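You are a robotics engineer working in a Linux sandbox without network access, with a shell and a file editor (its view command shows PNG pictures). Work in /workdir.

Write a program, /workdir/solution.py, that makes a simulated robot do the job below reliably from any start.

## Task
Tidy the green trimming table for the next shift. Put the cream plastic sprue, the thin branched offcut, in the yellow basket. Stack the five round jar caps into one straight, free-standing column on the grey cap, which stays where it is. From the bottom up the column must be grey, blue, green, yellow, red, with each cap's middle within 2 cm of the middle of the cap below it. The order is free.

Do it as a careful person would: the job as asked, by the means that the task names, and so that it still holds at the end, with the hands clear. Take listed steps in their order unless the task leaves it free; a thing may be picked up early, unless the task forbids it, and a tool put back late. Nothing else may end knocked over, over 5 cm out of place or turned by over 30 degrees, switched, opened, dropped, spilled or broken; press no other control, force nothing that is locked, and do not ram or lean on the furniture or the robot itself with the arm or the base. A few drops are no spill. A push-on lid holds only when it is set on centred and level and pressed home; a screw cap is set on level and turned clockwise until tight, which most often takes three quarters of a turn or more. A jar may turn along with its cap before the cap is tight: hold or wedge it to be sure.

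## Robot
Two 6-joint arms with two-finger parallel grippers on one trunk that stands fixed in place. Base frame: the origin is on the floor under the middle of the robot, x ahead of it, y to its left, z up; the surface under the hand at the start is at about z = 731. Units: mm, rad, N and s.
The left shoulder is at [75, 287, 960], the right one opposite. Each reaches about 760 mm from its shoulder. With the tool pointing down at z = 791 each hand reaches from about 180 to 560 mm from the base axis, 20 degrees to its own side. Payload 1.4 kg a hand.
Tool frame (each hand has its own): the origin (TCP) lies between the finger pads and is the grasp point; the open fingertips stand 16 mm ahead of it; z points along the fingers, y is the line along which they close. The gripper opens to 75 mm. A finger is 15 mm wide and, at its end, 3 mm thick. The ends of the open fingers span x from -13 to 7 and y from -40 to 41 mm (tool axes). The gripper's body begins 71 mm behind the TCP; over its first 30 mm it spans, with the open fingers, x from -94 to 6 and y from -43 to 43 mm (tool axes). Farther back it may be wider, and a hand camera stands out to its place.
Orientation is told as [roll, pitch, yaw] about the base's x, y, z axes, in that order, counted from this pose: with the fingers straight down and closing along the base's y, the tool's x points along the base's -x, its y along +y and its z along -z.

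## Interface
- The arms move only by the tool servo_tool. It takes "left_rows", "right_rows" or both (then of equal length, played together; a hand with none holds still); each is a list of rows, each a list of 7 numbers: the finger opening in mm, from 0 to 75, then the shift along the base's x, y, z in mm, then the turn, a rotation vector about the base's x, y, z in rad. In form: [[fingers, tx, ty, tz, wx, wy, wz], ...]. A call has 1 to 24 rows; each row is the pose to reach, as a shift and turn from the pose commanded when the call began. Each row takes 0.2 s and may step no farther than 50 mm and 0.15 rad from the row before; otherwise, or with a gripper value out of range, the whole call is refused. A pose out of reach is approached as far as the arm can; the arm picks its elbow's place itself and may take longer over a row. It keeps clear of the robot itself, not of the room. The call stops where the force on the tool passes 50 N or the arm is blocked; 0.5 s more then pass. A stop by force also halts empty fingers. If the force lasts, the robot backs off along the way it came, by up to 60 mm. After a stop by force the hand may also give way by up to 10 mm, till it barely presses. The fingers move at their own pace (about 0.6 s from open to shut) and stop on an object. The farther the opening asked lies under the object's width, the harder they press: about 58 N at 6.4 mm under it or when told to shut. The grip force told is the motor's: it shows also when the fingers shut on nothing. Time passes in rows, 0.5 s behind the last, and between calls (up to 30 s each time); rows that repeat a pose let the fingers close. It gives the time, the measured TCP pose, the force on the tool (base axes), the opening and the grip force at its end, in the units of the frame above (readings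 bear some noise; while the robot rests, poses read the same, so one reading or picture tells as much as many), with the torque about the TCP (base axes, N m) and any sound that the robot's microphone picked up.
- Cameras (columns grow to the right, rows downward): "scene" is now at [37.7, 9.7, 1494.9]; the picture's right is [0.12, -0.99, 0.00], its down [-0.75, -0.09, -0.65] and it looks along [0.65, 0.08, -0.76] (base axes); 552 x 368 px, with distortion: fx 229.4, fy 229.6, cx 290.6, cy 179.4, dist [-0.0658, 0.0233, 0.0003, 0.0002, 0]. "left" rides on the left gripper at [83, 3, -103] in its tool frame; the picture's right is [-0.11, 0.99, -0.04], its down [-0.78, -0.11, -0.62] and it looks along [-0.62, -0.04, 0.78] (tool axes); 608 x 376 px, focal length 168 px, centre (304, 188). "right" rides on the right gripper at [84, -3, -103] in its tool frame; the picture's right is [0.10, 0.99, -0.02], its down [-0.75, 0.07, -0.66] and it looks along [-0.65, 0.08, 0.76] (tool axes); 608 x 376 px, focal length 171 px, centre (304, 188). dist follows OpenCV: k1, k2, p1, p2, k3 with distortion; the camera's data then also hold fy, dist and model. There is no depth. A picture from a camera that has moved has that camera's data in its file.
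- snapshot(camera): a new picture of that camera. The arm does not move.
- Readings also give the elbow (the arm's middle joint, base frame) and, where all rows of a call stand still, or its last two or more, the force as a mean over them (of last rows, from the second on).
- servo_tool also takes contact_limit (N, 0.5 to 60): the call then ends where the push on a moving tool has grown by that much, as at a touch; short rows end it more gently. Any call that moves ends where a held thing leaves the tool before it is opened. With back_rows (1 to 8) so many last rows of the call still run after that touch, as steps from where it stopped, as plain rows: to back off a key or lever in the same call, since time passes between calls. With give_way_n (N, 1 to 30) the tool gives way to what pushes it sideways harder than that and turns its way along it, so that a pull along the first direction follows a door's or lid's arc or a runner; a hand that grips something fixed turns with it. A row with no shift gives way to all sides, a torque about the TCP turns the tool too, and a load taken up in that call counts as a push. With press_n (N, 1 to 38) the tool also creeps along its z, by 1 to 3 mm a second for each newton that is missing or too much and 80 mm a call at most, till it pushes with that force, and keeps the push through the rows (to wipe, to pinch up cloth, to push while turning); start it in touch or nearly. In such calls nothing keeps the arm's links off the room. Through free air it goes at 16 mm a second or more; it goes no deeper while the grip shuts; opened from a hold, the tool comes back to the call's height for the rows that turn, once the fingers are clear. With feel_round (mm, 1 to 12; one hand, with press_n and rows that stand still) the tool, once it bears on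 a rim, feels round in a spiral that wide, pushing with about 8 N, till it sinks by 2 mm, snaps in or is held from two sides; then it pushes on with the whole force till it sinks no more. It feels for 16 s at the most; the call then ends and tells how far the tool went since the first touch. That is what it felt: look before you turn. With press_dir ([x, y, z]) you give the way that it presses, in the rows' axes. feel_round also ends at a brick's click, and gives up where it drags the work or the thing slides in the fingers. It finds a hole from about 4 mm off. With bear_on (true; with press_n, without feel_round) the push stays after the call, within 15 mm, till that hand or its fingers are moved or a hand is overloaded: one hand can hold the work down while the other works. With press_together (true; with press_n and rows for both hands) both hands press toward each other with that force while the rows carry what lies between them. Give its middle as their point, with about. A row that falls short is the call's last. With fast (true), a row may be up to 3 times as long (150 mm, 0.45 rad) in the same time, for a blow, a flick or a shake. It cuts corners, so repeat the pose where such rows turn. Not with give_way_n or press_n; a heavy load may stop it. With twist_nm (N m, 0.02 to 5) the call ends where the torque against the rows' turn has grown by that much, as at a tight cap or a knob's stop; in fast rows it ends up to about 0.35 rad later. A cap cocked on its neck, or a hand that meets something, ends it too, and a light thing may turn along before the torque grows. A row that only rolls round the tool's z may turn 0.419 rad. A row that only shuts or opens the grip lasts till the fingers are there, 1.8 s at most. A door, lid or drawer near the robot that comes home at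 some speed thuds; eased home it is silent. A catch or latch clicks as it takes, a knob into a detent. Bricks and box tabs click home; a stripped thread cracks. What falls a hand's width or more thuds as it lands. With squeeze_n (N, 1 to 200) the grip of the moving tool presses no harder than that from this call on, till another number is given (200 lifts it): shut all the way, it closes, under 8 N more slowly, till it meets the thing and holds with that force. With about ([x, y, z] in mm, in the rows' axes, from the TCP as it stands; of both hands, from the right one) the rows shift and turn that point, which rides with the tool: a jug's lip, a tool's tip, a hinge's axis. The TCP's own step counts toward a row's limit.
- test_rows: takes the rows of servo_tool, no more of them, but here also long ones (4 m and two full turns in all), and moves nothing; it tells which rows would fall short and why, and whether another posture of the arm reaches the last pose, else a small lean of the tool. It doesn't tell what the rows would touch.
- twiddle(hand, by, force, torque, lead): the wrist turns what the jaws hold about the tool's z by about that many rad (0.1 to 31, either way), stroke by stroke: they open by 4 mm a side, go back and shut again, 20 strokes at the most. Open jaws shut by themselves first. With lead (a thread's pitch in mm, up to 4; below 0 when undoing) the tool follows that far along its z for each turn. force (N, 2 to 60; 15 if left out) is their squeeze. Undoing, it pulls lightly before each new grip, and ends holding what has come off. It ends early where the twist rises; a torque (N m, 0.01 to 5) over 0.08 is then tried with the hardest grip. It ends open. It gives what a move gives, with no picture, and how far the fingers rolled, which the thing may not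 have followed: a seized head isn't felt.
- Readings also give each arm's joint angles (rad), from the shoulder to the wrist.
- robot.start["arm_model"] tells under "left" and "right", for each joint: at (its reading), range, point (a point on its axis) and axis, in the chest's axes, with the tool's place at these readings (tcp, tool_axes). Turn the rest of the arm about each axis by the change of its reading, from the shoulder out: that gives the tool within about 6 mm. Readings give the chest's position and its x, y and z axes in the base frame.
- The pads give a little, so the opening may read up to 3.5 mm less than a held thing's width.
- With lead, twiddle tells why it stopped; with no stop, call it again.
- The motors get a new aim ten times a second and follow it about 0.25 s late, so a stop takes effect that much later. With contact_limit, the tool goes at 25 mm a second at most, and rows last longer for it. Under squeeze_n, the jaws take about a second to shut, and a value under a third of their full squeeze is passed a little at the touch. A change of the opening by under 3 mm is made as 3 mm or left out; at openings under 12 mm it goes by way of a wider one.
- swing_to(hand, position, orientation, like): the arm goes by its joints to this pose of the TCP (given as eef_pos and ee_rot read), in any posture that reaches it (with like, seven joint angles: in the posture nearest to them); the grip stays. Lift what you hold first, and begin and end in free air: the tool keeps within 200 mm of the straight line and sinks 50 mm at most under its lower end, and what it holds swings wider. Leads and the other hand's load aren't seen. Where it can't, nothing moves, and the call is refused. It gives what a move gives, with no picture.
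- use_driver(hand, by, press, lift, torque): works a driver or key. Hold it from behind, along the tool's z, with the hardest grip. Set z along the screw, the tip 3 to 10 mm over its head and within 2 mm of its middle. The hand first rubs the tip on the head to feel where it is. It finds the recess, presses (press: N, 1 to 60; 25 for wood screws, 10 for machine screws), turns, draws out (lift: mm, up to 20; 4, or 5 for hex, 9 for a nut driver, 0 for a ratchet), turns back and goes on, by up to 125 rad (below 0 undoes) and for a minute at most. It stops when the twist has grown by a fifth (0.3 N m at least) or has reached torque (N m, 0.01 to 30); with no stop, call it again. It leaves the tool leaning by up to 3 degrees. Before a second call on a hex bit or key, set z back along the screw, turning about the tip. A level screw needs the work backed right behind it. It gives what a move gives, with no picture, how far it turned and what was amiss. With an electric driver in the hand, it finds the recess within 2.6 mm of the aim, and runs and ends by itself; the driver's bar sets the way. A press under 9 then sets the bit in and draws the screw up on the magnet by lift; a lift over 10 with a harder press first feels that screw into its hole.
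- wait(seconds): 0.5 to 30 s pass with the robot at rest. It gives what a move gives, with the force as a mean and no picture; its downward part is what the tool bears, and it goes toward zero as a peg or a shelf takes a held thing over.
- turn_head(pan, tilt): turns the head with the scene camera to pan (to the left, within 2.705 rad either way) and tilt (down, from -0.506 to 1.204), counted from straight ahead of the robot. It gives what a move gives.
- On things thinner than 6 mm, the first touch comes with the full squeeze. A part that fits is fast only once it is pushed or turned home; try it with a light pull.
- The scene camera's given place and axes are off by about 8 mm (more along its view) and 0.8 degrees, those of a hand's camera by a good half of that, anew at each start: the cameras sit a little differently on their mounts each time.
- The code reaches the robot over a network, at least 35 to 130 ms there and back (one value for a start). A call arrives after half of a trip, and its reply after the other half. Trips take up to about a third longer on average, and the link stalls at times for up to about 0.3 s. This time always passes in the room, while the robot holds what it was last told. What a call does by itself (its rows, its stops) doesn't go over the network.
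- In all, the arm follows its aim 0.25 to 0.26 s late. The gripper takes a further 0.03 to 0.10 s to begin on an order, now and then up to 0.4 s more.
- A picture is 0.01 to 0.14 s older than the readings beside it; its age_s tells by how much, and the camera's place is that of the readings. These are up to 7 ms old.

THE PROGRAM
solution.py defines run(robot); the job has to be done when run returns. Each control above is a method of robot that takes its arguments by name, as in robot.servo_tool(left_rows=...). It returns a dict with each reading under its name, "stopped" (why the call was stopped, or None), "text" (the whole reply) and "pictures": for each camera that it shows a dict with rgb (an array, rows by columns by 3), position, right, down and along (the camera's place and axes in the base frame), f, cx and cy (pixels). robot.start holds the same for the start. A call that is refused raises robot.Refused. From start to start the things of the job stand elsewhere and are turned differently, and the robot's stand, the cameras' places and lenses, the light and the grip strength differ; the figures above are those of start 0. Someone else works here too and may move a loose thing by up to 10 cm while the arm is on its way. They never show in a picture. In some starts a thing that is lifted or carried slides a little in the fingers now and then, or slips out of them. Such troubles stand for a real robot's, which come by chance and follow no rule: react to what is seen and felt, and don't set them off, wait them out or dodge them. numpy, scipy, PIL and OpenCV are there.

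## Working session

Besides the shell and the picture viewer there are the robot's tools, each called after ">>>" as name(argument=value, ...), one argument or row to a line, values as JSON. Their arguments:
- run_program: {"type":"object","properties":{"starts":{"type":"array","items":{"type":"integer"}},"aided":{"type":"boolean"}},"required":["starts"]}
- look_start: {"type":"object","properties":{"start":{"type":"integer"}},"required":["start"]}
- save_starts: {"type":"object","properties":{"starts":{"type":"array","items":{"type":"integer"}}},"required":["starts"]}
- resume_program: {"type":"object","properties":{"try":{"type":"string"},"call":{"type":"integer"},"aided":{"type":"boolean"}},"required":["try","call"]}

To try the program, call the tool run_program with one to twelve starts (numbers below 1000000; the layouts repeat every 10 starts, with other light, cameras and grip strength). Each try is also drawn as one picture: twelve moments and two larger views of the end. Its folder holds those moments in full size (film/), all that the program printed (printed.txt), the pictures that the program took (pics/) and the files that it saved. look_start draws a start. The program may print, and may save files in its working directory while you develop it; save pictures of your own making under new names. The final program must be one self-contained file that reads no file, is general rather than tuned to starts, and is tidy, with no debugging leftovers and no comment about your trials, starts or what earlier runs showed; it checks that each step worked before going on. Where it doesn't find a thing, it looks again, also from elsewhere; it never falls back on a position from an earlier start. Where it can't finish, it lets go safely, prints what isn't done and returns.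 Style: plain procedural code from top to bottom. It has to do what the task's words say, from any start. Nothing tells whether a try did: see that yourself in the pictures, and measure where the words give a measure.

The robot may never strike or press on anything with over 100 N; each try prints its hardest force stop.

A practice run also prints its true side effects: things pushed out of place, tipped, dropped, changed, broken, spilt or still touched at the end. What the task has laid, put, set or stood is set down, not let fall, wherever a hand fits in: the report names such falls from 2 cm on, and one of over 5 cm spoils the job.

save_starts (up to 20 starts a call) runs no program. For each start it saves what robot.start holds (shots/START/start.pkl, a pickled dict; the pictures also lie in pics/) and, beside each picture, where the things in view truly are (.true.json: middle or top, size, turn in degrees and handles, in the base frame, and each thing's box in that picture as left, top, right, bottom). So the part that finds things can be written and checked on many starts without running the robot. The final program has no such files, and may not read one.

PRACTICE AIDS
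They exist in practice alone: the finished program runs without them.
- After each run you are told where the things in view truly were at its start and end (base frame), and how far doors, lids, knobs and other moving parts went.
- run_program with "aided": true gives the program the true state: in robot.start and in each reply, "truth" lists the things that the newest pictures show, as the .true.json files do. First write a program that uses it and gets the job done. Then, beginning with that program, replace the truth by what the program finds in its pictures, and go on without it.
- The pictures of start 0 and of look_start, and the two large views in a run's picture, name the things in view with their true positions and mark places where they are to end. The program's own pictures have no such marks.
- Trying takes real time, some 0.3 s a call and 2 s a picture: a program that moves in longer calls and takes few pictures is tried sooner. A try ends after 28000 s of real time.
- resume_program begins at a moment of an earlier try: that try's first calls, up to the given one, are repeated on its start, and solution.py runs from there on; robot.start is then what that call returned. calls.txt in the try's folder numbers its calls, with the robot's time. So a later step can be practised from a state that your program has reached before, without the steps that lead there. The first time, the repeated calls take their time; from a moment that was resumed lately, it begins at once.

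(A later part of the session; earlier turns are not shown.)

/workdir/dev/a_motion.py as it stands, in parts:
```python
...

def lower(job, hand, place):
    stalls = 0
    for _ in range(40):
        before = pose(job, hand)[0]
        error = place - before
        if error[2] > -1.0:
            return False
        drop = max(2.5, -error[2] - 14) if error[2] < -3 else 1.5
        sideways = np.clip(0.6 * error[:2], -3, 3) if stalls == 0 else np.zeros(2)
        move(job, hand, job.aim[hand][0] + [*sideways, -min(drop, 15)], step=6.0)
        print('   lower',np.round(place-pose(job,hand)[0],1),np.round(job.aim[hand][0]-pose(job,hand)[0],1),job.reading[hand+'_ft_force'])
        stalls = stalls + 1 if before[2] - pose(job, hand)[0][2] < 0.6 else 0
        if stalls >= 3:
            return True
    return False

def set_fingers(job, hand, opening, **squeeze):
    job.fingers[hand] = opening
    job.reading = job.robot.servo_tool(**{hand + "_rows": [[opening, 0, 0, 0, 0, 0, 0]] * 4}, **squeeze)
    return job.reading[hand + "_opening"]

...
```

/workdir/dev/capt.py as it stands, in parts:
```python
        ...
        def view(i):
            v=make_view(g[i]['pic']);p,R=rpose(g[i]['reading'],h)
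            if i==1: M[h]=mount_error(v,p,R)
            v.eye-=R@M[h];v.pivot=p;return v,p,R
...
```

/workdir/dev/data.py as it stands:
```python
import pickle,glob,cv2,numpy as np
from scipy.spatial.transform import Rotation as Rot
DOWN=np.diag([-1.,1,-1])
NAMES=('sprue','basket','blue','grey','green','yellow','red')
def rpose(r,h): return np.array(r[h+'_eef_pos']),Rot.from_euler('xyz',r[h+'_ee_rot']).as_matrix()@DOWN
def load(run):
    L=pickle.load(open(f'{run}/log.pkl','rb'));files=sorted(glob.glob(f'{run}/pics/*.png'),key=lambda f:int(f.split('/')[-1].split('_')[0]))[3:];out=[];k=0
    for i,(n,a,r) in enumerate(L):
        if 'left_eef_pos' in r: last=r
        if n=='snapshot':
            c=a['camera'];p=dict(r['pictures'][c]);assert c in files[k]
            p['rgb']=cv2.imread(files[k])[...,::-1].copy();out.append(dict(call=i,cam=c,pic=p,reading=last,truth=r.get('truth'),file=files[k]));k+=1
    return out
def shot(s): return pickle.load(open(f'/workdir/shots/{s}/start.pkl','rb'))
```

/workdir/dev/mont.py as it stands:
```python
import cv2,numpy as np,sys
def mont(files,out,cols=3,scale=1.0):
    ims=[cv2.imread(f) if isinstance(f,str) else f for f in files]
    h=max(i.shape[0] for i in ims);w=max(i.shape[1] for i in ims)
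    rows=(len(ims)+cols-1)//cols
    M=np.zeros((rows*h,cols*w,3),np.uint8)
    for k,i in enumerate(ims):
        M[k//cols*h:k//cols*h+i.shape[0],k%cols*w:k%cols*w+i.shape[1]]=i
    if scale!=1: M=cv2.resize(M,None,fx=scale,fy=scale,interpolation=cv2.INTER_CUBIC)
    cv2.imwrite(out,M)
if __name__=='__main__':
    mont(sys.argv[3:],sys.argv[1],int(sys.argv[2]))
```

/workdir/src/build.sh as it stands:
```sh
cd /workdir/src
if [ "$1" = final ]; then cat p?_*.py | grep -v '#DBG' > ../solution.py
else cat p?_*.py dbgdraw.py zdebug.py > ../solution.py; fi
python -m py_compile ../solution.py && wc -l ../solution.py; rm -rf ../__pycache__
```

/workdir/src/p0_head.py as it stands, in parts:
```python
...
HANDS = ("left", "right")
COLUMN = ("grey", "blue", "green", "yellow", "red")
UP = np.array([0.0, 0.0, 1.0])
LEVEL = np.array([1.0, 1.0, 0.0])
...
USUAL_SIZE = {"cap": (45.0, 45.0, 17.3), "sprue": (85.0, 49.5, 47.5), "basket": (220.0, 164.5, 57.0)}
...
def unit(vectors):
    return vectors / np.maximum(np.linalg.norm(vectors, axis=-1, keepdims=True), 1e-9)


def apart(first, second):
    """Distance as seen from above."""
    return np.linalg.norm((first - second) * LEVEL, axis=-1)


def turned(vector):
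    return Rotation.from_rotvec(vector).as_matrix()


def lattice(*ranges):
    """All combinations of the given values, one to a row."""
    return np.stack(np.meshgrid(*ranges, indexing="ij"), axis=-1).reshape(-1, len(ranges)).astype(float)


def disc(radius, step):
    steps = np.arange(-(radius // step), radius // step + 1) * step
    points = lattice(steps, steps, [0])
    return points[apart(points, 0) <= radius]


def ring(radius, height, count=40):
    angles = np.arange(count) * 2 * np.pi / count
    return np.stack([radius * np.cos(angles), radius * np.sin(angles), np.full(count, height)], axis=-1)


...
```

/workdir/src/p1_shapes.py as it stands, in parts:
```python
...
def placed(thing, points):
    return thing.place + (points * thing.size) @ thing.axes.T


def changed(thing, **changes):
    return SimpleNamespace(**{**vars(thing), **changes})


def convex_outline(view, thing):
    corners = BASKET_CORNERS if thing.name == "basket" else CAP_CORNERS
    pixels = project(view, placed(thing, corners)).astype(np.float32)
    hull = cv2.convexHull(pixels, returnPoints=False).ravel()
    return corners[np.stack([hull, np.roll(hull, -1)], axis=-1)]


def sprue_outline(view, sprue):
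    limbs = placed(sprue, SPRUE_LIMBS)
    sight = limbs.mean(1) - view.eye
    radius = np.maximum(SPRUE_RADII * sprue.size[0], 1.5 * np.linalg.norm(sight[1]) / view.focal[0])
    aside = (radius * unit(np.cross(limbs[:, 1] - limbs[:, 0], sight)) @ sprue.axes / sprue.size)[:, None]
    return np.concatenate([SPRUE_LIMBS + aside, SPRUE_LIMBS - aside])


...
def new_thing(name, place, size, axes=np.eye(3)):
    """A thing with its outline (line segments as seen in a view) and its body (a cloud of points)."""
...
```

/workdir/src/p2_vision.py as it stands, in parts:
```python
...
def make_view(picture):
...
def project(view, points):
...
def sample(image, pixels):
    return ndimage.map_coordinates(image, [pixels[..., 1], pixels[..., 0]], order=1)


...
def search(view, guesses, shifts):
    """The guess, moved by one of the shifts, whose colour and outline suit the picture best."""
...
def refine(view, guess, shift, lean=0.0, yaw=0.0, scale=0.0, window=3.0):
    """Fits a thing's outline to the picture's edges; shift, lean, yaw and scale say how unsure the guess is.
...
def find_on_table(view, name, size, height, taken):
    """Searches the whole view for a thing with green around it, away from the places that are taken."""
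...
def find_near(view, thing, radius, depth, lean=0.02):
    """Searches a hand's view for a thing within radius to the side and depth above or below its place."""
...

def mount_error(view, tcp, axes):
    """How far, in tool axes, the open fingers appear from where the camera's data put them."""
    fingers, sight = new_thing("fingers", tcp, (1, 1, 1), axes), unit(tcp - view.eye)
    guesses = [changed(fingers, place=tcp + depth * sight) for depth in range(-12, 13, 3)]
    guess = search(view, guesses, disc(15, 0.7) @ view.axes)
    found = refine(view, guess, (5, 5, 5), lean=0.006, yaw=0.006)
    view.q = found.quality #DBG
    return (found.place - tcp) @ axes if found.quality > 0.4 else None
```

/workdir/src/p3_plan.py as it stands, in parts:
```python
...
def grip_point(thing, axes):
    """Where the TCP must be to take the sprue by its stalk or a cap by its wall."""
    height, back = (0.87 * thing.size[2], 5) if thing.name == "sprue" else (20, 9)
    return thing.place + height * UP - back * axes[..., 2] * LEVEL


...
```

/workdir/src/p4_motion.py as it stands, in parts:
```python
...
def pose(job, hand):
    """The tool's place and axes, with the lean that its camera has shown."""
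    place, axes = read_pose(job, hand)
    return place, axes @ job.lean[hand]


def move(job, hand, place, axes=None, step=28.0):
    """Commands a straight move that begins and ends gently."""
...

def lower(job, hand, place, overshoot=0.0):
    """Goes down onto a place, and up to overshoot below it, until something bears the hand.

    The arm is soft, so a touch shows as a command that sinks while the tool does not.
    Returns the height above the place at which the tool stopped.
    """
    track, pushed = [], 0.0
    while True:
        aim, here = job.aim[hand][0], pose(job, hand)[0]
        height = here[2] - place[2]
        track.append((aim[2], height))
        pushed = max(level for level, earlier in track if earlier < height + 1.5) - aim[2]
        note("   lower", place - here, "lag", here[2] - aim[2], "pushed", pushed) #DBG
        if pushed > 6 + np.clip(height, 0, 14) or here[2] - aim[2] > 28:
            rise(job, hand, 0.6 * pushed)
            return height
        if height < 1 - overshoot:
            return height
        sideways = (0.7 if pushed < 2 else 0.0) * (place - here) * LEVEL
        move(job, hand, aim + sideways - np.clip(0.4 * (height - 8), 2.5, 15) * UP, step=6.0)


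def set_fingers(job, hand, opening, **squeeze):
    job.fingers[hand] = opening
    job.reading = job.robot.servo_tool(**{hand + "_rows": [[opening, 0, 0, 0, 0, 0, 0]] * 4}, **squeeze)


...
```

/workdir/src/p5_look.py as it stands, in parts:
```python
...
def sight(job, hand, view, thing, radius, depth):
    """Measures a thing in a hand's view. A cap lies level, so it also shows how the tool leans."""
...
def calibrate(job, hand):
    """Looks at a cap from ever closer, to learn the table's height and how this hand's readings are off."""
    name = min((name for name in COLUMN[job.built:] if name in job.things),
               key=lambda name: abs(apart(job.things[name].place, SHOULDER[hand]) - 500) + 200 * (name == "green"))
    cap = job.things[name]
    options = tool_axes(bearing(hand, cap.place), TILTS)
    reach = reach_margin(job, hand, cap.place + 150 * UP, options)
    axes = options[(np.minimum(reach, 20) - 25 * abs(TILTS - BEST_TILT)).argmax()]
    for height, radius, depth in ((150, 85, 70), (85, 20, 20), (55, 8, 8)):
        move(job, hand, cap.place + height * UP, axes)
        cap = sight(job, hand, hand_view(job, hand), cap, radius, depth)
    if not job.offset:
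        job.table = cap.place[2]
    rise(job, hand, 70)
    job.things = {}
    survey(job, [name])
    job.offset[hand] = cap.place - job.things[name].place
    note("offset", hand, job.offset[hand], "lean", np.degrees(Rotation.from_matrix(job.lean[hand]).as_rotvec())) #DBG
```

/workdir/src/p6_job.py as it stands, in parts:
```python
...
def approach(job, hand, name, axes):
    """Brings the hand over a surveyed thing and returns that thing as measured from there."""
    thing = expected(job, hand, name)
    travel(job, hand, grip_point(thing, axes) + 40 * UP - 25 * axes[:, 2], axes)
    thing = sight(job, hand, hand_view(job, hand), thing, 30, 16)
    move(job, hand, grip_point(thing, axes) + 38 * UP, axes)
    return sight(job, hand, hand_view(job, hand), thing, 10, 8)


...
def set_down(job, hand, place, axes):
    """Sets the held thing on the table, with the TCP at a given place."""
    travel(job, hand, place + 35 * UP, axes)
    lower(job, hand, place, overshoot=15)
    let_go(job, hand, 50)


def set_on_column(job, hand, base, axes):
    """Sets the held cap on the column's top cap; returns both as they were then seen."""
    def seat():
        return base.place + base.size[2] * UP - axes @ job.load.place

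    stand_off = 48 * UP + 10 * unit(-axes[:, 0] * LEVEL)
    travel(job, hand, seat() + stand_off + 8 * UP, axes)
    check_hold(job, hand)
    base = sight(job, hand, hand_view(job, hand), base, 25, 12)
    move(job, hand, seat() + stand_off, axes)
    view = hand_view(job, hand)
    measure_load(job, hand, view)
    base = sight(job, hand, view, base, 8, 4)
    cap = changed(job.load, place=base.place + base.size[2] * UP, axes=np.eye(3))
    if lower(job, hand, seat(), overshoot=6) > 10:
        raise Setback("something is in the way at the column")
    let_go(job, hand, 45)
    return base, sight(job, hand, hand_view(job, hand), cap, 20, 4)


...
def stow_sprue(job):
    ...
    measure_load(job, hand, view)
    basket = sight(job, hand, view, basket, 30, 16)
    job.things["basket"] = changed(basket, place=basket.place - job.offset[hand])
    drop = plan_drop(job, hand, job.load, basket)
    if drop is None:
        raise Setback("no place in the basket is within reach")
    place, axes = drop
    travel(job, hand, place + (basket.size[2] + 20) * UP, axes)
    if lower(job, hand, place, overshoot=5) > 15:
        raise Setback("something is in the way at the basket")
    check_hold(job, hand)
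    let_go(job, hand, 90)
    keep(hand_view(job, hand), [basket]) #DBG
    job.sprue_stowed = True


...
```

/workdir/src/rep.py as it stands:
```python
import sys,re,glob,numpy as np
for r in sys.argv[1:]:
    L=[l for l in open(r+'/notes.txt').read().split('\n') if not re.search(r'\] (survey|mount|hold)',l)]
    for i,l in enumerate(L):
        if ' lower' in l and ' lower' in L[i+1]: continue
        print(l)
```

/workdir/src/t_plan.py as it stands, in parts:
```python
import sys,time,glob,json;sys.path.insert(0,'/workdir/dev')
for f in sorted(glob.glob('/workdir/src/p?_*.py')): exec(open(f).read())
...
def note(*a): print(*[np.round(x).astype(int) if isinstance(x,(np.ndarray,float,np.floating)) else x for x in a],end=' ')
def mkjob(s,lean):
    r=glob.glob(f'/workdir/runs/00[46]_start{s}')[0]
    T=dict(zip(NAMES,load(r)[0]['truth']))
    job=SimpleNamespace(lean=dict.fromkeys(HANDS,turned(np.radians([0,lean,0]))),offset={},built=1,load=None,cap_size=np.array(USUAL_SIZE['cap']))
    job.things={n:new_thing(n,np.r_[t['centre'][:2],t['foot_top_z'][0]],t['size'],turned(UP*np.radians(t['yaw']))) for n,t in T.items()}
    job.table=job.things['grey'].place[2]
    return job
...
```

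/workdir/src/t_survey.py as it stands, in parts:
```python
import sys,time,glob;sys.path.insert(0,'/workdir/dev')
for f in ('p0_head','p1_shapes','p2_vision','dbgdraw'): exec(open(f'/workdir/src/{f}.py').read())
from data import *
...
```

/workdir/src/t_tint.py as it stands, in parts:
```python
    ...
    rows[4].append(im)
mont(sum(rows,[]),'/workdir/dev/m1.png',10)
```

```bash
cd /workdir/runs; python ../src/rep.py 008_start12 | head -52; awk '/plan green/,/plan yellow/' 008_start12/notes.txt | tail -28 | head -22
```

```text
[6] sight red [432.0 -89.3 755.5] off [-16.3 -13.0 20.5] lean [0.1 -8.0 -0.1] q 46.8
[8] sight red [418.1 -68.3 770.2] off [-14.0 21.0 14.8] lean [-1.3 4.8 0.6] q 78.7
[10] sight red [419.4 -64.0 770.1] off [1.3 4.3 -0.1] lean [-1.3 3.4 0.6] q 83.0
[14] offset left [-9.3 8.9 0.0] lean [-2.5 0.2 0.9]
[16] sprue left 719.7 50.0 48.0
[18] sight sprue [582.6 -64.6 764.1] off [1.7 -2.4 -6.1] lean [0.2 0.0 -0.2] q 56.7
[20] sight sprue [584.9 -65.3 763.5] off [2.3 -0.7 -0.5] lean [-0.2 0.2 0.2] q 53.4
[30]    lower [-0.2 0.3 -0.7] lag 9.4 pushed 2.5
[31] picked [26.3 0.9 28.9]
[32] lift 6
[36] load [25.3 -0.4 24.6] off [-2.6 0.2 3.6] up [2.1 0.3] q 34.2
[36] sight basket [790.4 113.8 767.0] off [-10.6 2.5 -3.1] lean [-0.1 -0.6 0.1] q 58.4
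[36] drop gap 19.4 inside 21.8 reach 6.8 fall 25.0 air 13.4 tilt 64.0 yaw 0.0 22 2688
[51]    lower [-1.0 0.4 8.0] lag 7.4 pushed 0.0
[57] plan blue left tilt 20.0 100.0
[59] sight blue [583.9 274.8 767.7] off [-5.7 -6.2 -2.4] lean [0.1 -0.1 -0.0] q 84.1
[61] sight blue [583.9 274.8 767.8] off [0.0 -0.1 0.1] lean [0.3 0.2 -0.1] q 83.9
[72]    lower [0.6 -0.1 2.1] lag 7.4 pushed 0.0
[73] picked [3.1 0.6 17.4]
[76] sight grey [505.8 116.3 770.6] off [-4.5 -4.3 0.4] lean [-0.0 -0.3 0.0] q 71.3
[78] load [2.4 0.2 16.8] off [0.5 0.1 0.8] up [1.7 -0.8] q 72.2
[78] sight grey [506.1 116.6 769.8] off [0.4 0.3 -0.7] lean [-0.2 0.0 0.1] q 70.5
[93]    lower [-3.4 1.0 0.5] lag 13.4 pushed 7.5
[97] sight blue [509.0 114.4 786.2] off [2.9 -2.2 -0.9] lean [0.0 0.9 0.0] q 76.3
[97] seated [2.9 -2.2 16.4]
[100] plan green left tilt 20.0 100.0
[102] sight green [450.8 186.3 767.4] off [-5.1 -6.1 -2.7] lean [-0.0 -0.3 0.0] q 68.8
[104] sight green [451.4 187.0 767.9] off [0.6 0.7 0.5] lean [-0.3 -0.3 0.1] q 65.3
[114]    lower [-0.0 -0.0 -0.3] lag 5.0 pushed 0.0
[115] picked [2.5 -0.2 18.2]
[118] sight blue [507.7 115.4 786.9] off [-6.5 -3.7 -0.6] lean [-0.0 0.2 0.0] q 80.4
[120] load [1.4 -0.0 18.0] off [0.9 -0.4 0.5] up [2.1 -0.1] q 63.6
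[120] sight blue [507.7 115.3 786.9] off [0.0 -0.1 0.0] lean [-0.1 0.3 0.0] q 81.6
[135]    lower [-4.3 1.6 -0.4] lag 12.4 pushed 7.5
[139] sight green [512.9 113.2 804.0] off [5.2 -2.1 -0.2] lean [0.0 0.3 -0.0] q 77.9
[139] seated [5.2 -2.1 17.1]
[142] plan yellow left tilt 20.0 100.0
[144] sight yellow [265.2 -34.7 769.0] off [-4.8 -1.4 -1.1] lean [-0.1 -0.1 0.0] q 81.7
[146] sight yellow [266.4 -35.4 769.0] off [1.2 -0.7 -0.0] lean [-0.2 -0.3 0.1] q 80.5
[156]    lower [0.5 -0.5 -0.1] lag 4.6 pushed 0.0
[157] picked [3.5 0.4 19.0]
[160] sight green [512.3 117.1 804.9] off [-5.2 0.3 0.2] lean [-0.0 0.2 0.0] q 74.9
[162] load [1.9 -0.0 18.7] off [1.3 -0.6 0.8] up [2.4 -0.6] q 64.4
[162] sight green [512.8 116.0 805.2] off [0.5 -1.1 0.4] lean [-0.0 0.0 0.0] q 77.2
[178]    lower [-4.7 2.0 0.4] lag 12.2 pushed 7.5
[182] sight yellow [517.7 114.5 822.7] off [4.9 -1.6 0.1] lean [0.3 0.1 -0.1] q 81.1
[182] seated [4.9 -1.6 17.4]
[185] plan red left tilt 20.0 100.0
[187] sight red [416.4 -64.6 768.4] off [-3.0 -0.7 -1.7] lean [-0.1 0.1 0.0] q 85.9
[189] sight red [417.3 -65.7 768.9] off [0.9 -1.0 0.4] lean [-0.2 -0.1 0.1] q 85.8
[199]    lower [0.8 -0.6 -0.4] lag 6.2 pushed 0.0
[200] picked [2.9 1.3 18.1]
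[117] hold 43.4
[118] sight blue [507.7 115.4 786.9] off [-6.5 -3.7 -0.6] lean [-0.0 0.2 0.0] q 80.4
[120] hold 43.4
[120] load [1.4 -0.0 18.0] off [0.9 -0.4 0.5] up [2.1 -0.1] q 63.6
[120] sight blue [507.7 115.3 786.9] off [0.0 -0.1 0.0] lean [-0.1 0.3 0.0] q 81.6
[120]    lower [-9.4 2.1 -46.7] lag -1.8 pushed 0.0
[121]    lower [-2.2 0.5 -27.8] lag -5.7 pushed 0.0
[122]    lower [-0.8 0.2 -20.8] lag -4.8 pushed 0.0
[123]    lower [0.4 0.2 -17.3] lag -3.1 pushed 0.0
[124]    lower [-1.1 0.8 -16.4] lag -0.3 pushed 3.7
[125]    lower [-1.9 0.9 -15.2] lag 1.9 pushed 3.4
[126]    lower [-1.9 1.0 -13.1] lag 2.6 pushed 0.0
[127]    lower [-0.4 0.2 -9.9] lag 1.9 pushed 0.0
[128]    lower [0.3 0.1 -8.4] lag 2.9 pushed 0.0
[129]    lower [-0.6 0.3 -6.9] lag 3.9 pushed 0.0
[130]    lower [-1.4 0.5 -7.0] lag 6.5 pushed 5.0
[131]    lower [-1.6 0.7 -4.8] lag 6.8 pushed 0.0
[132]    lower [-0.1 0.2 -1.0] lag 5.5 pushed 0.0
[133]    lower [-1.3 0.5 -0.7] lag 7.7 pushed 2.5
[134]    lower [-2.7 1.0 -0.4] lag 9.9 pushed 5.0
[135]    lower [-4.3 1.6 -0.4] lag 12.4 pushed 7.5
[139] sight green [512.9 113.2 804.0] off [5.2 -2.1 -0.2] lean [0.0 0.3 -0.0] q 77.9
```

View /workdir/runs/008_start12/fits.png

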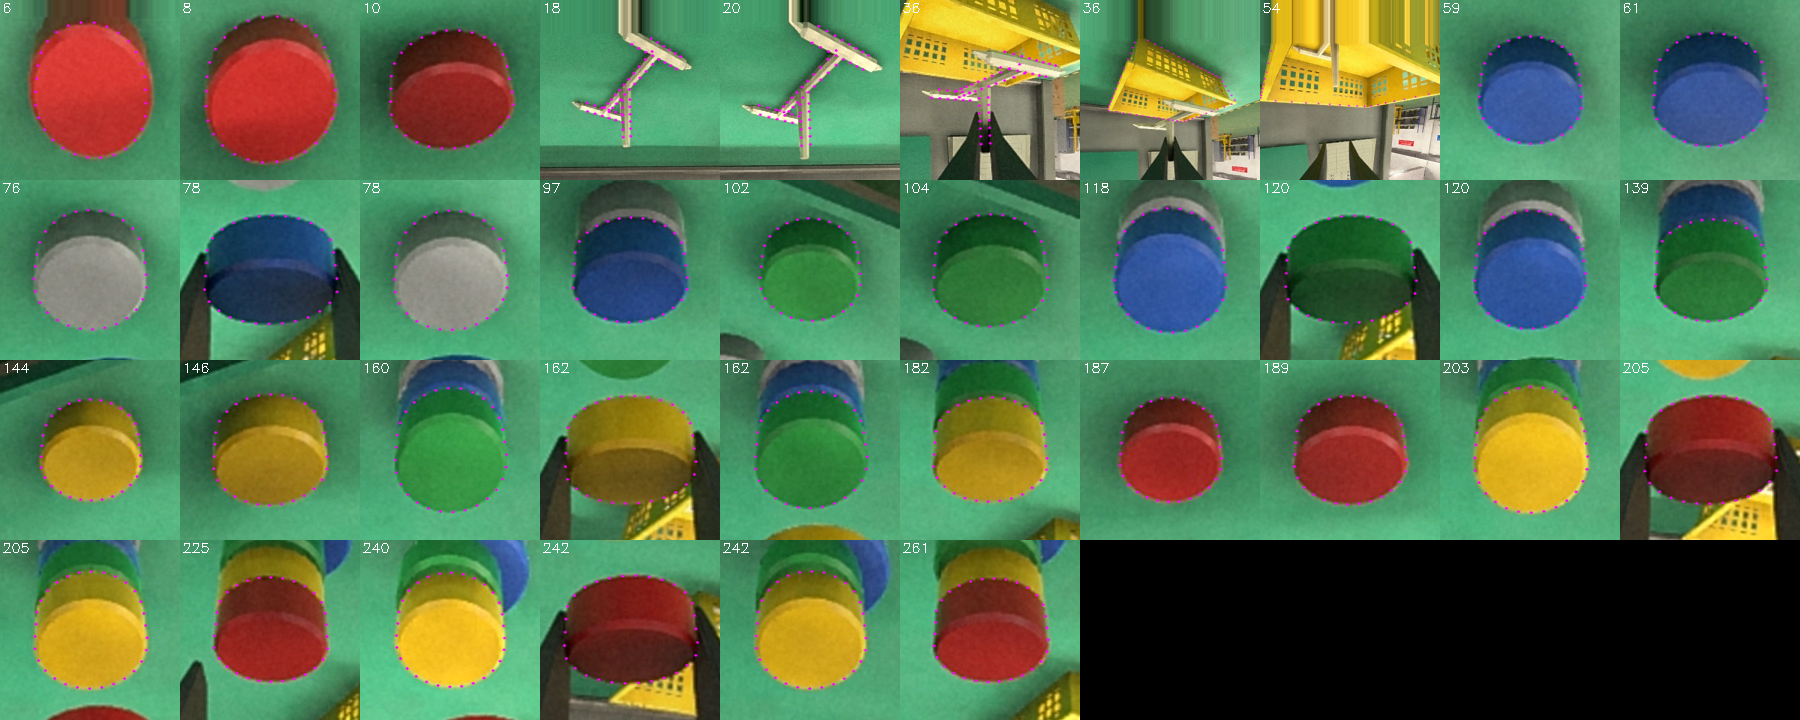

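```bash
cd /workdir/src; python - <<'EOF'
s=open('p4_motion.py').read()
s=s.replace(s[s.index('def lower'):s.index('def set_fingers')],'''def lower(job, hand, place):
    """Goes down onto a place in ever shorter steps; returns how far above it the tool stopped.

    The arm is soft, so a touch shows as a command that sinks while the tool does not. Friction in the joints
    does the same for a while, so the farther from the place, the more of it is needed to count as a touch.
    """
    track = []
    while True:
        aim, here = job.aim[hand][0], pose(job, hand)[0]
        height = here[2] - place[2]
        track.append((aim[2], height))
        pushed = max(level for level, earlier in track if earlier < height + 1.2) - aim[2]
        note("   lower", place - here, "lag", here[2] - aim[2], "pushed", pushed) #DBG
        if height < 1.8 or pushed > min(2 * height - 4, 20) or here[2] - aim[2] > 28:
            return height
        sideways = (0.7 if pushed < 2 else 0.3) * (place - here) * LEVEL
        move(job, hand, aim + sideways - np.clip(0.4 * (height - 6), 2, 15) * UP, step=6.0)


''')
open('p4_motion.py','w').write(s)
s=open('p6_job.py').read()
s=s.replace('lower(job, hand, place, overshoot=15)','lower(job, hand, place - 5 * UP)').replace(', overshoot=6','').replace(', overshoot=5','')
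s=s.replace('+ 40 * UP - 25 * axes[:, 2]','+ 25 * UP - 45 * axes[:, 2]').replace('grip_point(thing, axes) + 38 * UP','grip_point(thing, axes) + 28 * UP - 14 * axes[:, 2]')
open('p6_job.py','w').write(s)
s=open('p3_plan.py').read()
s=s.replace('else (20, 9)','else (19, 9)')
open('p3_plan.py','w').write(s)
s=open('p5_look.py').read()
s=s.replace('cap.place + 150 * UP, options','cap.place + 60 * UP, options').replace('((150, 85, 70), (85, 20, 20), (55, 8, 8))','((120, 85, 70), (45, 20, 20), (10, 8, 8))').replace('for height, radius, depth','for distance, radius, depth').replace('cap.place + height * UP, axes','cap.place + 50 * UP - distance * axes[:, 2], axes')
open('p5_look.py','w').write(s)
EOF
sh build.sh
cat > res.py <<'EOF'
import sys,glob,pickle,re,numpy as np
N=('sprue','basket','blue','grey','green','yellow','red')
for r in sorted(glob.glob(f'/workdir/runs/{sys.argv[1]}_start*')):
    L=pickle.load(open(r+'/log.pkl','rb'))
    S=[x[2]['truth'] for x in L if x[0]=='snapshot' and x[1]['camera']=='scene' and x[2].get('truth')]
    notes=open(r+'/notes.txt').read()
    line=r.split('/')[-1]
    if S:
        A,B=dict(zip(N,S[0])),dict(zip(N,S[-1]));c=lambda T,n:np.array(T[n]['centre'])
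        col=[c(B,n) for n in ('grey','blue','green','yellow','red')];d=np.diff(col,axis=0)
        line+=f" offs {np.hypot(d[:,0],d[:,1]).round().astype(int)} dz {d[:,2].astype(int)} tot {np.hypot(*(col[-1]-col[0])[:2]):.0f} grey {np.linalg.norm(c(A,'grey')-c(B,'grey')):.0f} bask {np.linalg.norm(c(A,'basket')-c(B,'basket')):.0f} spr {(c(B,'sprue')-c(B,'basket')).astype(int)}"
    line+=' seat '+' '.join('%.0f'%np.hypot(float(a),float(b)) for a,b in re.findall(r'seated \[(\S+) (\S+)',notes))
    line+=' | '+' '.join(re.findall(r'(?:fall|gap|inside) \d+',notes))
    print(line,re.findall(r'(\[\d+\]) SETBACK (.*)',notes) or '')
EOF
```

```text
811 ../solution.py
```

>>> run_program(
  starts=[11,12,13,14,15,16],
  aided=true,
)

```text
start 11: the program ran to its end; ended at 303 s after 205 calls; force stops 0; side effects: none; picture: runs/009_start11/film.png
truly, at the start (base frame, mm): sprue middle [523.0, -43.0, 745.0], turned 58.0 degrees; runner basket middle [749.0, 110.0, 749.0], turned 110.0 degrees; jar closure middle [533.0, 204.0, 729.0], turned 27.0 degrees; jar closure middle [539.0, 65.0, 729.0], turned -7.0 degrees; jar closure middle [419.0, -35.0, 729.0], turned 4.0 degrees; jar closure middle [358.0, -92.0, 729.0], turned -110.0 degrees; jar closure middle [343.0, -207.0, 729.0], turned -59.0 degrees
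truly, at the end (base frame, mm): sprue middle [737.0, 131.0, 748.0], turned 83.0 degrees; runner basket middle [749.0, 110.0, 749.0], turned 110.0 degrees; jar closure middle [537.0, 67.0, 746.0], turned 12.0 degrees; jar closure middle [539.0, 64.0, 729.0], turned -7.0 degrees; jar closure middle [538.0, 68.0, 763.0], turned 20.0 degrees; jar closure middle [541.0, 68.0, 780.0], turned -84.0 degrees; jar closure middle [541.0, 71.0, 798.0], turned -27.0 degrees; first piece clipboard middle [495.0, -555.0, 1018.0], turned -133.0 degrees; table two lamp switch middle [379.0, -618.0, 779.0], turned to 0.0 degrees (shut 0.0, open 90.0); work sheet clipboard middle [666.0, -370.0, 1018.0], turned -133.0 degrees
truly, parts that move: table two lamp switch turns from 0 (shut) to 90 (open) degrees: 0 at the start, 0 to 0 on the way, 0 at the end

start 12: the program ran to its end; ended at 280 s after 208 calls; force stops 0; side effects: none; picture: runs/009_start12/film.png
truly, at the start (base frame, mm): sprue middle [579.0, -69.0, 794.0], turned -68.0 degrees; runner basket middle [791.0, 105.0, 797.0], turned 40.0 degrees; jar closure middle [584.0, 273.0, 779.0], turned -165.0 degrees; jar closure middle [508.0, 114.0, 779.0], turned 110.0 degrees; jar closure middle [453.0, 185.0, 779.0], turned -64.0 degrees; jar closure middle [267.0, -41.0, 779.0], turned -37.0 degrees; jar closure middle [417.0, -70.0, 779.0], turned 158.0 degrees
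truly, at the end (base frame, mm): sprue middle [756.0, 86.0, 797.0], turned -52.0 degrees; runner basket middle [791.0, 105.0, 797.0], turned 40.0 degrees; jar closure middle [505.0, 115.0, 797.0], turned 173.0 degrees; jar closure middle [507.0, 114.0, 779.0], turned 110.0 degrees; jar closure middle [505.0, 115.0, 815.0], turned -71.0 degrees; jar closure middle [504.0, 116.0, 833.0], turned -3.0 degrees; jar closure middle [502.0, 118.0, 851.0], turned -179.0 degrees; table two lamp switch middle [420.0, -571.0, 832.0], turned to 0.0 degrees (shut 0.0, open 90.0); first piece clipboard middle [529.0, -503.0, 1082.0], turned -131.0 degrees
truly, parts that move: table two lamp switch turns from 0 (shut) to 90 (open) degrees: 0 at the start, 0 to 0 on the way, 0 at the end

start 13: the program ran to its end; ended at 324 s after 224 calls; force stops 0; side effects: none; picture: runs/009_start13/film.png
truly, at the start (base frame, mm): sprue middle [474.0, -55.0, 744.0], turned 61.0 degrees; runner basket middle [695.0, -11.0, 751.0], turned -33.0 degrees; jar closure middle [542.0, 157.0, 731.0], turned 76.0 degrees; jar closure middle [487.0, 96.0, 731.0], turned 72.0 degrees; jar closure middle [358.0, -21.0, 731.0], turned 161.0 degrees; jar closure middle [346.0, -95.0, 731.0], turned -21.0 degrees; jar closure middle [441.0, -209.0, 731.0], turned -49.0 degrees
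truly, at the end (base frame, mm): sprue middle [657.0, 4.0, 747.0], turned 54.0 degrees; runner basket middle [695.0, -11.0, 751.0], turned -33.0 degrees; jar closure middle [485.0, 97.0, 748.0], turned 68.0 degrees; jar closure middle [488.0, 96.0, 731.0], turned 72.0 degrees; jar closure middle [484.0, 100.0, 765.0], turned -178.0 degrees; jar closure middle [484.0, 100.0, 782.0], turned 7.0 degrees; jar closure middle [487.0, 100.0, 799.0], turned -20.0 degrees; first piece clipboard middle [550.0, -577.0, 1018.0], turned -129.0 degrees; table two lamp switch middle [441.0, -647.0, 781.0], turned to 0.0 degrees (shut 0.0, open 90.0)
truly, parts that move: table two lamp switch turns from 0 (shut) to 90 (open) degrees: 0 at the start, 0 to 0 on the way, 0 at the end
the left hand does not see the blue thing where it was

start 14: the program ran to its end; ended at 304 s after 209 calls; force stops 0; side effects: none; picture: runs/009_start14/film.png
truly, at the start (base frame, mm): sprue middle [483.0, -199.0, 756.0], turned -84.0 degrees; runner basket middle [775.0, 137.0, 761.0], turned 20.0 degrees; jar closure middle [484.0, 189.0, 742.0], turned -70.0 degrees; jar closure middle [585.0, 91.0, 742.0], turned 147.0 degrees; jar closure middle [474.0, 40.0, 742.0], turned -143.0 degrees; jar closure middle [334.0, -23.0, 742.0], turned 116.0 degrees; jar closure middle [376.0, -99.0, 742.0], turned 53.0 degrees; table two lamp switch middle [426.0, -613.0, 792.0], turned to 0.0 degrees (shut 0.0, open 90.0); first piece clipboard middle [538.0, -546.0, 1030.0], turned -131.0 degrees
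truly, at the end (base frame, mm): sprue middle [756.0, 135.0, 759.0], turned -34.0 degrees; runner basket middle [775.0, 138.0, 761.0], turned 19.0 degrees; jar closure middle [585.0, 91.0, 759.0], turned -77.0 degrees; jar closure middle [586.0, 91.0, 742.0], turned 147.0 degrees; jar closure middle [584.0, 92.0, 776.0], turned -133.0 degrees; jar closure middle [586.0, 93.0, 793.0], turned 144.0 degrees; jar closure middle [583.0, 94.0, 810.0], turned 78.0 degrees; first piece clipboard middle [538.0, -546.0, 1030.0], turned -131.0 degrees; table two lamp switch middle [426.0, -613.0, 792.0], turned to 0.0 degrees (shut 0.0, open 90.0)
truly, parts that move: table two lamp switch turns from 0 (shut) to 90 (open) degrees: 0 at the start, 0 to 0 on the way, 0 at the end

start 15: the program ran to its end; ended at 306 s after 213 calls; force stops 0; side effects: none; picture: runs/009_start15/film.png
truly, at the start (base frame, mm): sprue middle [486.0, 7.0, 734.0], turned -91.0 degrees; runner basket middle [522.0, 247.0, 740.0], turned 45.0 degrees; jar closure middle [270.0, 1.0, 720.0], turned -175.0 degrees; jar closure middle [306.0, 86.0, 720.0], turned -26.0 degrees; jar closure middle [363.0, -24.0, 720.0], turned 37.0 degrees; jar closure middle [404.0, -253.0, 720.0], turned 112.0 degrees; jar closure middle [305.0, -122.0, 720.0], turned 2.0 degrees
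truly, at the end (base frame, mm): sprue middle [535.0, 261.0, 737.0], turned -62.0 degrees; runner basket middle [522.0, 247.0, 740.0], turned 45.0 degrees; jar closure middle [308.0, 88.0, 737.0], turned -162.0 degrees; jar closure middle [306.0, 86.0, 720.0], turned -26.0 degrees; jar closure middle [309.0, 90.0, 754.0], turned 42.0 degrees; jar closure middle [309.0, 91.0, 771.0], turned 161.0 degrees; jar closure middle [307.0, 94.0, 788.0], turned 20.0 degrees

start 16: the program ran to its end; ended at 300 s after 211 calls; force stops 0; side effects: none; picture: runs/009_start16/film.png
truly, at the start (base frame, mm): sprue middle [458.0, -98.0, 765.0], turned -100.0 degrees; runner basket middle [731.0, 45.0, 772.0], turned -71.0 degrees; jar closure middle [583.0, 153.0, 751.0], turned -32.0 degrees; jar closure middle [470.0, 116.0, 751.0], turned -144.0 degrees; jar closure middle [413.0, 28.0, 751.0], turned -145.0 degrees; jar closure middle [347.0, -66.0, 751.0], turned -62.0 degrees; jar closure middle [437.0, -224.0, 751.0], turned -178.0 degrees
truly, at the end (base frame, mm): sprue middle [699.0, 77.0, 768.0], turned -76.0 degrees; runner basket middle [731.0, 45.0, 772.0], turned -71.0 degrees; jar closure middle [467.0, 118.0, 768.0], turned -42.0 degrees; jar closure middle [471.0, 116.0, 751.0], turned -144.0 degrees; jar closure middle [467.0, 120.0, 786.0], turned -131.0 degrees; jar closure middle [465.0, 121.0, 804.0], turned -35.0 degrees; jar closure middle [463.0, 118.0, 822.0], turned -143.0 degrees; first piece clipboard middle [522.0, -569.0, 1049.0], turned -132.0 degrees; table two lamp switch middle [408.0, -633.0, 803.0], turned to -0.0 degrees (shut 0.0, open 90.0)
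truly, parts that move: table two lamp switch turns from 0 (shut) to 90 (open) degrees: -0 at the start, -0 to -0 on the way, -0 at the end
```

```bash
cd /workdir/src; python res.py 009; cd ../runs; grep -h 'offset' 009*/notes.txt; echo; grep -h ' sight ' 009*/notes.txt | awk '{n=$3; q=$NF; if(!(n in m)||q<m[n])m[n]=q; a[n]=a[n]" "int(q)} END{for(n in m)print n,m[n]; print a["sprue"]; print a["basket"]}'; grep -h -B1 'picked' 009*/notes.txt | grep lower | awk '{printf "%s ",$5}'; echo; grep -h ' load ' 009*/notes.txt | awk '{printf "%s %s %s q%d; ",$7,$8,$9,$NF}'
cd ../src; cat > t_inb.py <<'EOF'
import sys,time,glob;sys.path.insert(0,'/workdir/dev')
for f in ('p0_head','p1_shapes','p2_vision','dbgdraw'): exec(open(f'/workdir/src/{f}.py').read())
from data import *
from mont import mont
rows=[[],[],[],[]]
for r in sorted(glob.glob('/workdir/runs/009_start*'))+sorted(glob.glob('/workdir/runs/004_start[07]')):
    S=[d for d in load(r) if d['cam']=='scene']
    for k,D in enumerate((S[0],S[-1])):
        v=make_view(D['pic']);T=dict(zip(NAMES,D['truth']))
        f=find_on_table(v,'basket',USUAL_SIZE['basket'],T['grey']['foot_top_z'][0],[])
        u=project(v,f.place+30*UP).astype(int);sl=np.s_[u[1]-28:u[1]+28,u[0]-38:u[0]+38]
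        L,a,b=np.moveaxis(v.lab,-1,0)
        g=lambda m:np.uint8(np.clip(m,0,1)*255)[...,None].repeat(3,-1)
        for j,im in enumerate([D['pic']['rgb'][...,::-1],g(ndimage.black_tophat(b,9)/25)]):
            rows[2*k+j].append(cv2.resize(im[sl],None,fx=3,fy=3,interpolation=cv2.INTER_NEAREST))
mont(sum(rows[1:],[]),'/workdir/dev/m1.png',8)
EOF
python t_inb.py
```

```text
009_start11 offs [4 1 3 3] dz [17 17 17 18] tot 7 grey 1 bask 0 spr [-12  21  -1] seat 2 1 2 1 | gap 17 inside 31 fall 4 
009_start12 offs [2 0 1 3] dz [18 18 18 18] tot 6 grey 1 bask 0 spr [-35 -19   0] seat 0 0 1 1 | gap 19 inside 27 fall 22 
009_start13 offs [3 3 0 3] dz [17 17 17 17] tot 4 grey 1 bask 0 spr [-38  15  -4] seat 3 2 1 2 | gap 22 inside 32 fall 2 [('[59]', 'the left hand does not see the blue thing where it was')]
009_start14 offs [1 1 2 3] dz [17 17 17 17] tot 4 grey 1 bask 1 spr [-19  -3  -2] seat 2 2 1 2 | gap 15 inside 28 fall 10 
009_start15 offs [3 2 1 4] dz [17 17 17 17] tot 8 grey 0 bask 0 spr [13 14 -3] seat 1 1 1 2 | gap 22 inside 28 fall 2 
009_start16 offs [4 2 2 4] dz [17 18 18 18] tot 8 grey 1 bask 0 spr [-32  32  -4] seat 3 2 2 2 | gap 21 inside 29 fall 12 
[14] offset left [-1.6 -7.0 0.0] lean [-3.9 -0.8 1.5]
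[14] offset left [-12.1 8.0 0.0] lean [-3.0 1.1 1.1]
[14] offset right [17.2 14.6 0.0] lean [-0.1 4.4 0.0]
[74] offset left [6.6 -6.8 2.3] lean [0.2 0.2 -0.1]
[14] offset left [3.7 -12.8 0.0] lean [-2.4 1.2 0.9]
[14] offset left [1.4 -19.5 0.0] lean [-1.5 4.5 0.6]
[138] offset right [5.3 -1.7 -7.1] lean [-1.7 -0.8 0.7]
[14] offset left [-25.1 -23.5 0.0] lean [-1.4 3.0 0.5]
[170] offset right [-18.0 -5.6 -15.1] lean [-1.4 -0.4 0.5]

basket 48.0
red 73.3
grey 69.2
yellow 62.5
sprue 33.4
green 59.6
blue 3.9
 61 54 57 47 33 33 40 43 65 62 56 50
 63 61 56 48 53 52
-1.0] -1.9] -1.2] -0.5] -0.7] -1.9] -0.7] -0.5] -1.7] -2.0] -1.7] -3.3] -1.3] -0.1] -1.9] 2.1] 0.0] -0.1] -0.3] -1.8] 0.6] -2.0] -1.5] 0.4] -2.7] -1.6] -1.8] -0.5] -1.2] -2.0] 
[-2.9 1.1 -0.7] q45; [0.6 0.3 -0.6] q74; [0.1 -0.0 -0.6] q62; [0.0 0.2 -0.1] q62; [0.0 0.1 1.3] q60; [0.9 -0.7 2.0] q41; [2.3 -0.8 -4.5] q73; [0.6 0.3 0.1] q61; [0.1 0.1 0.4] q65; [0.3 0.0 0.8] q73; [5.2 2.7 -3.7] q45; [-0.6 0.3 -0.4] q70; [0.5 -0.5 -0.9] q64; [0.2 -0.3 -0.3] q68; [-1.1 -0.7 0.7] q72; [5.0 -2.7 -3.5] q34; [-0.3 0.2 0.3] q75; [0.5 -0.3 -0.7] q65; [-1.2 0.8 -0.7] q69; [0.9 -0.4 -0.2] q68; [-2.2 0.7 -0.1] q47; [0.1 0.2 -0.3] q74; [0.9 -0.4 0.8] q70; [-0.1 -0.0 -0.8] q64; [0.8 0.4 0.7] q76; [-0.5 -1.3 -1.0] q46; [0.8 -0.6 -0.2] q69; [1.0 -1.1 -0.1] q62; [1.7 -1.1 -0.6] q56; [-0.7 -0.8 1.4] q63; 
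```

View /workdir/dev/m1.png

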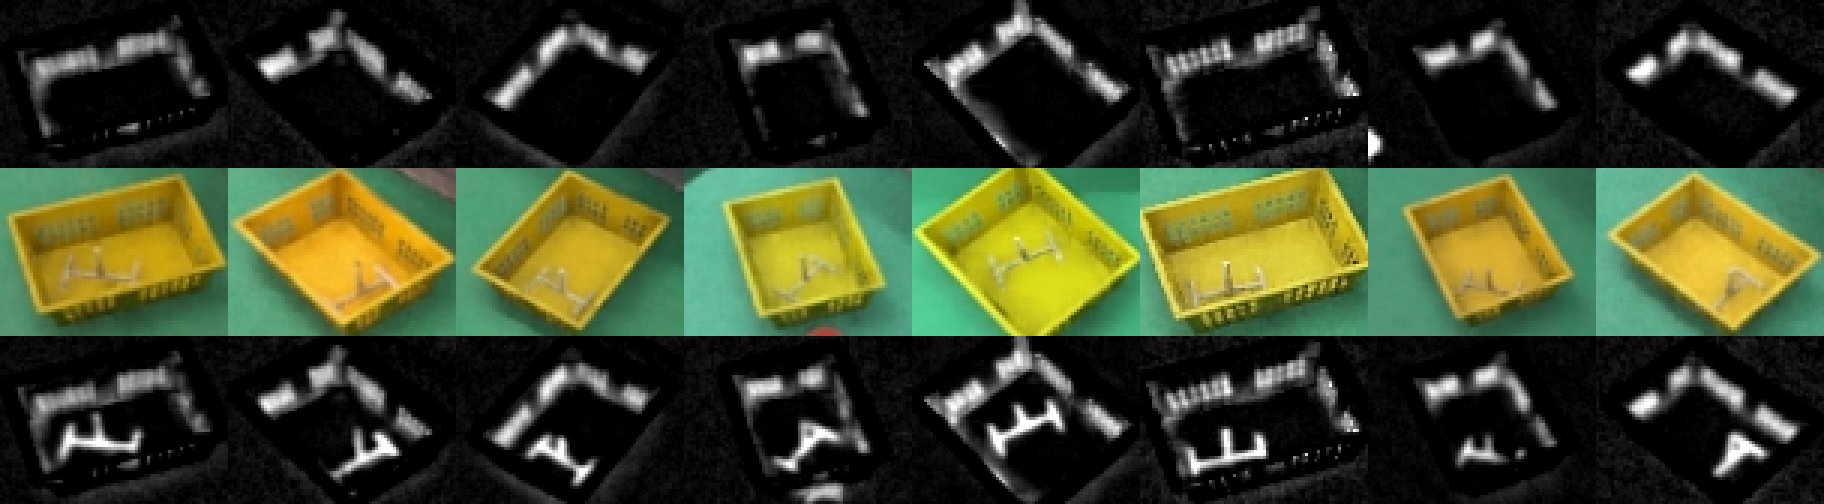

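```bash
cd /workdir/src; python - <<'EOF'
s=open('p1_shapes.py').read()
s=s.replace('''def sprue_outline''','''def foot_outline(view, cap):
    """The part of a cap's outline that stays in sight under another cap."""
    segments = convex_outline(view, cap)
    return segments[segments[..., 2].min(1) == 0]


def sprue_outline''')
open('p1_shapes.py','w').write(s)
s=open('p2_vision.py').read()
s=s.replace('''def mount_error''','''def column_offsets(view, top):
    """From the top down, how far each cap is off the one below it; inf where that one is not seen."""
    offsets, upper = [], top
    for name in reversed(COLUMN[:COLUMN.index(top.name)]):
        wall = np.concatenate([ring(0.5, height) for height in (0.2, 0.45, 0.7)])
        near_wall = wall[wall @ unit((view.eye - upper.place) * LEVEL) > 0.3]
        guess = changed(top, name=name, place=upper.place - top.size[2] * UP, outline=foot_outline, body=near_wall)
        lower_cap = refine(view, search(view, [guess], disc(22, 1.0)), (5, 5, 0), window=1.5)
        note("below", name, lower_cap.place - upper.place, "q", lower_cap.quality * 100) #DBG
        offsets.append(apart(lower_cap.place, upper.place) if lower_cap.quality > 0.12 else np.inf)
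        upper = lower_cap
    return offsets


def holds_sprue(view, basket):
    """Whether something thin and not yellow lies on the part of the basket's floor that is in sight."""
    floor = lattice(np.linspace(-0.36, 0.36, 60), np.linspace(-0.32, 0.32, 40), [0.05])
    eye = (view.eye - basket.place) @ basket.axes / basket.size
    in_sight = abs(floor + (eye - floor) / eye[2])[:, :2].max(1) < 0.43
    pale = sample(ndimage.black_tophat(view.lab[..., 2], 11), project(view, placed(basket, floor[in_sight])))
    note("in basket", np.mean(pale > 13) * 100) #DBG
    return np.mean(pale > 13) > 0.015


def mount_error''')
open('p2_vision.py','w').write(s)
EOF
cat > t_col.py <<'EOF'
import sys,time,glob,re;sys.path.insert(0,'/workdir/dev')
for f in ('p0_head','p1_shapes','p2_vision','dbgdraw'): exec(open(f'/workdir/src/{f}.py').read())
from data import *
Q=[]
def note(*a): Q.append(int(round(a[-1])))
for r in sorted(glob.glob('/workdir/runs/00[489]_start*')):
    A=load(r);S=[d for d in A if d['cam']=='scene'];Q.clear()
    for D in (S[0],S[-1]):
        v=make_view(D['pic']);T=dict(zip(NAMES,D['truth']))
        holds_sprue(v,find_on_table(v,'basket',USUAL_SIZE['basket'],735,[]))
    D=[d for d in A if d['cam']!='scene'][-1];v=make_view(D['pic']);p,R=rpose(D['reading'],D['cam']);v.eye-=R@mount_error(v,p,R);v.tcp=p
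    t=T['red'];f=new_thing('red',np.r_[t['centre'][:2],t['foot_top_z'][0]],USUAL_SIZE['cap'])
    for i in range(3):
        f=find_near(v,f,30,16,.05);C=turned(f.lean);v.eye=p+C@(v.eye-p);v.axes=v.axes@C.T
    o=column_offsets(v,f)
    d=np.diff([T[n]['centre'] for n in COLUMN],axis=0)
    print(r[-11:],Q[:2],np.round(o[::-1]),'true',np.hypot(d[:,0],d[:,1]).round(),Q[:1:-1])
print(np.min([[shot(s)[h+'_eef_pos'][2] for h in HANDS] for s in range(40)]))
EOF
python t_col.py
```

```text
/004_start0 [0, 7] [inf 25. 13. 10.] true [ 6.  9. 11. 10.] [9, 21, 16, 26]
/004_start2 [0, 4] [3. 6. 5. 5.] true [6. 6. 5. 6.] [56, 66, 40, 62]
/004_start3 [0, 11] [ 3. 14. 10. 17.] true [ 6. 14. 10. 17.] [14, 67, 76, 17]
/004_start7 [0, 15] [3. 5. 3. 6.] true [6. 5. 3. 6.] [15, 46, 60, 58]
008_start10 [0, 14] [11.  6.  5.  1.] true [8. 6. 4. 1.] [22, 63, 74, 63]
008_start12 [0, 9] [ 3. 13. 10.  0.] true [ 9. 12.  9.  1.] [58, 49, 79, 75]
009_start11 [0, 16] [3. 2. 3. 3.] true [4. 1. 3. 3.] [29, 66, 65, 66]
009_start12 [0, 12] [1. 0. 1. 1.] true [2. 0. 1. 3.] [29, 64, 66, 69]
009_start13 [0, 14] [3. 3. 0. 3.] true [3. 3. 0. 3.] [43, 68, 76, 74]
009_start14 [0, 18] [1. 2. 2. 3.] true [1. 1. 2. 3.] [41, 62, 70, 72]
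009_start15 [0, 14] [3. 2. 1. 2.] true [3. 2. 1. 4.] [44, 49, 56, 62]
009_start16 [0, 13] [4. 2. 2. 2.] true [4. 2. 2. 4.] [21, 72, 76, 64]
949.9
```

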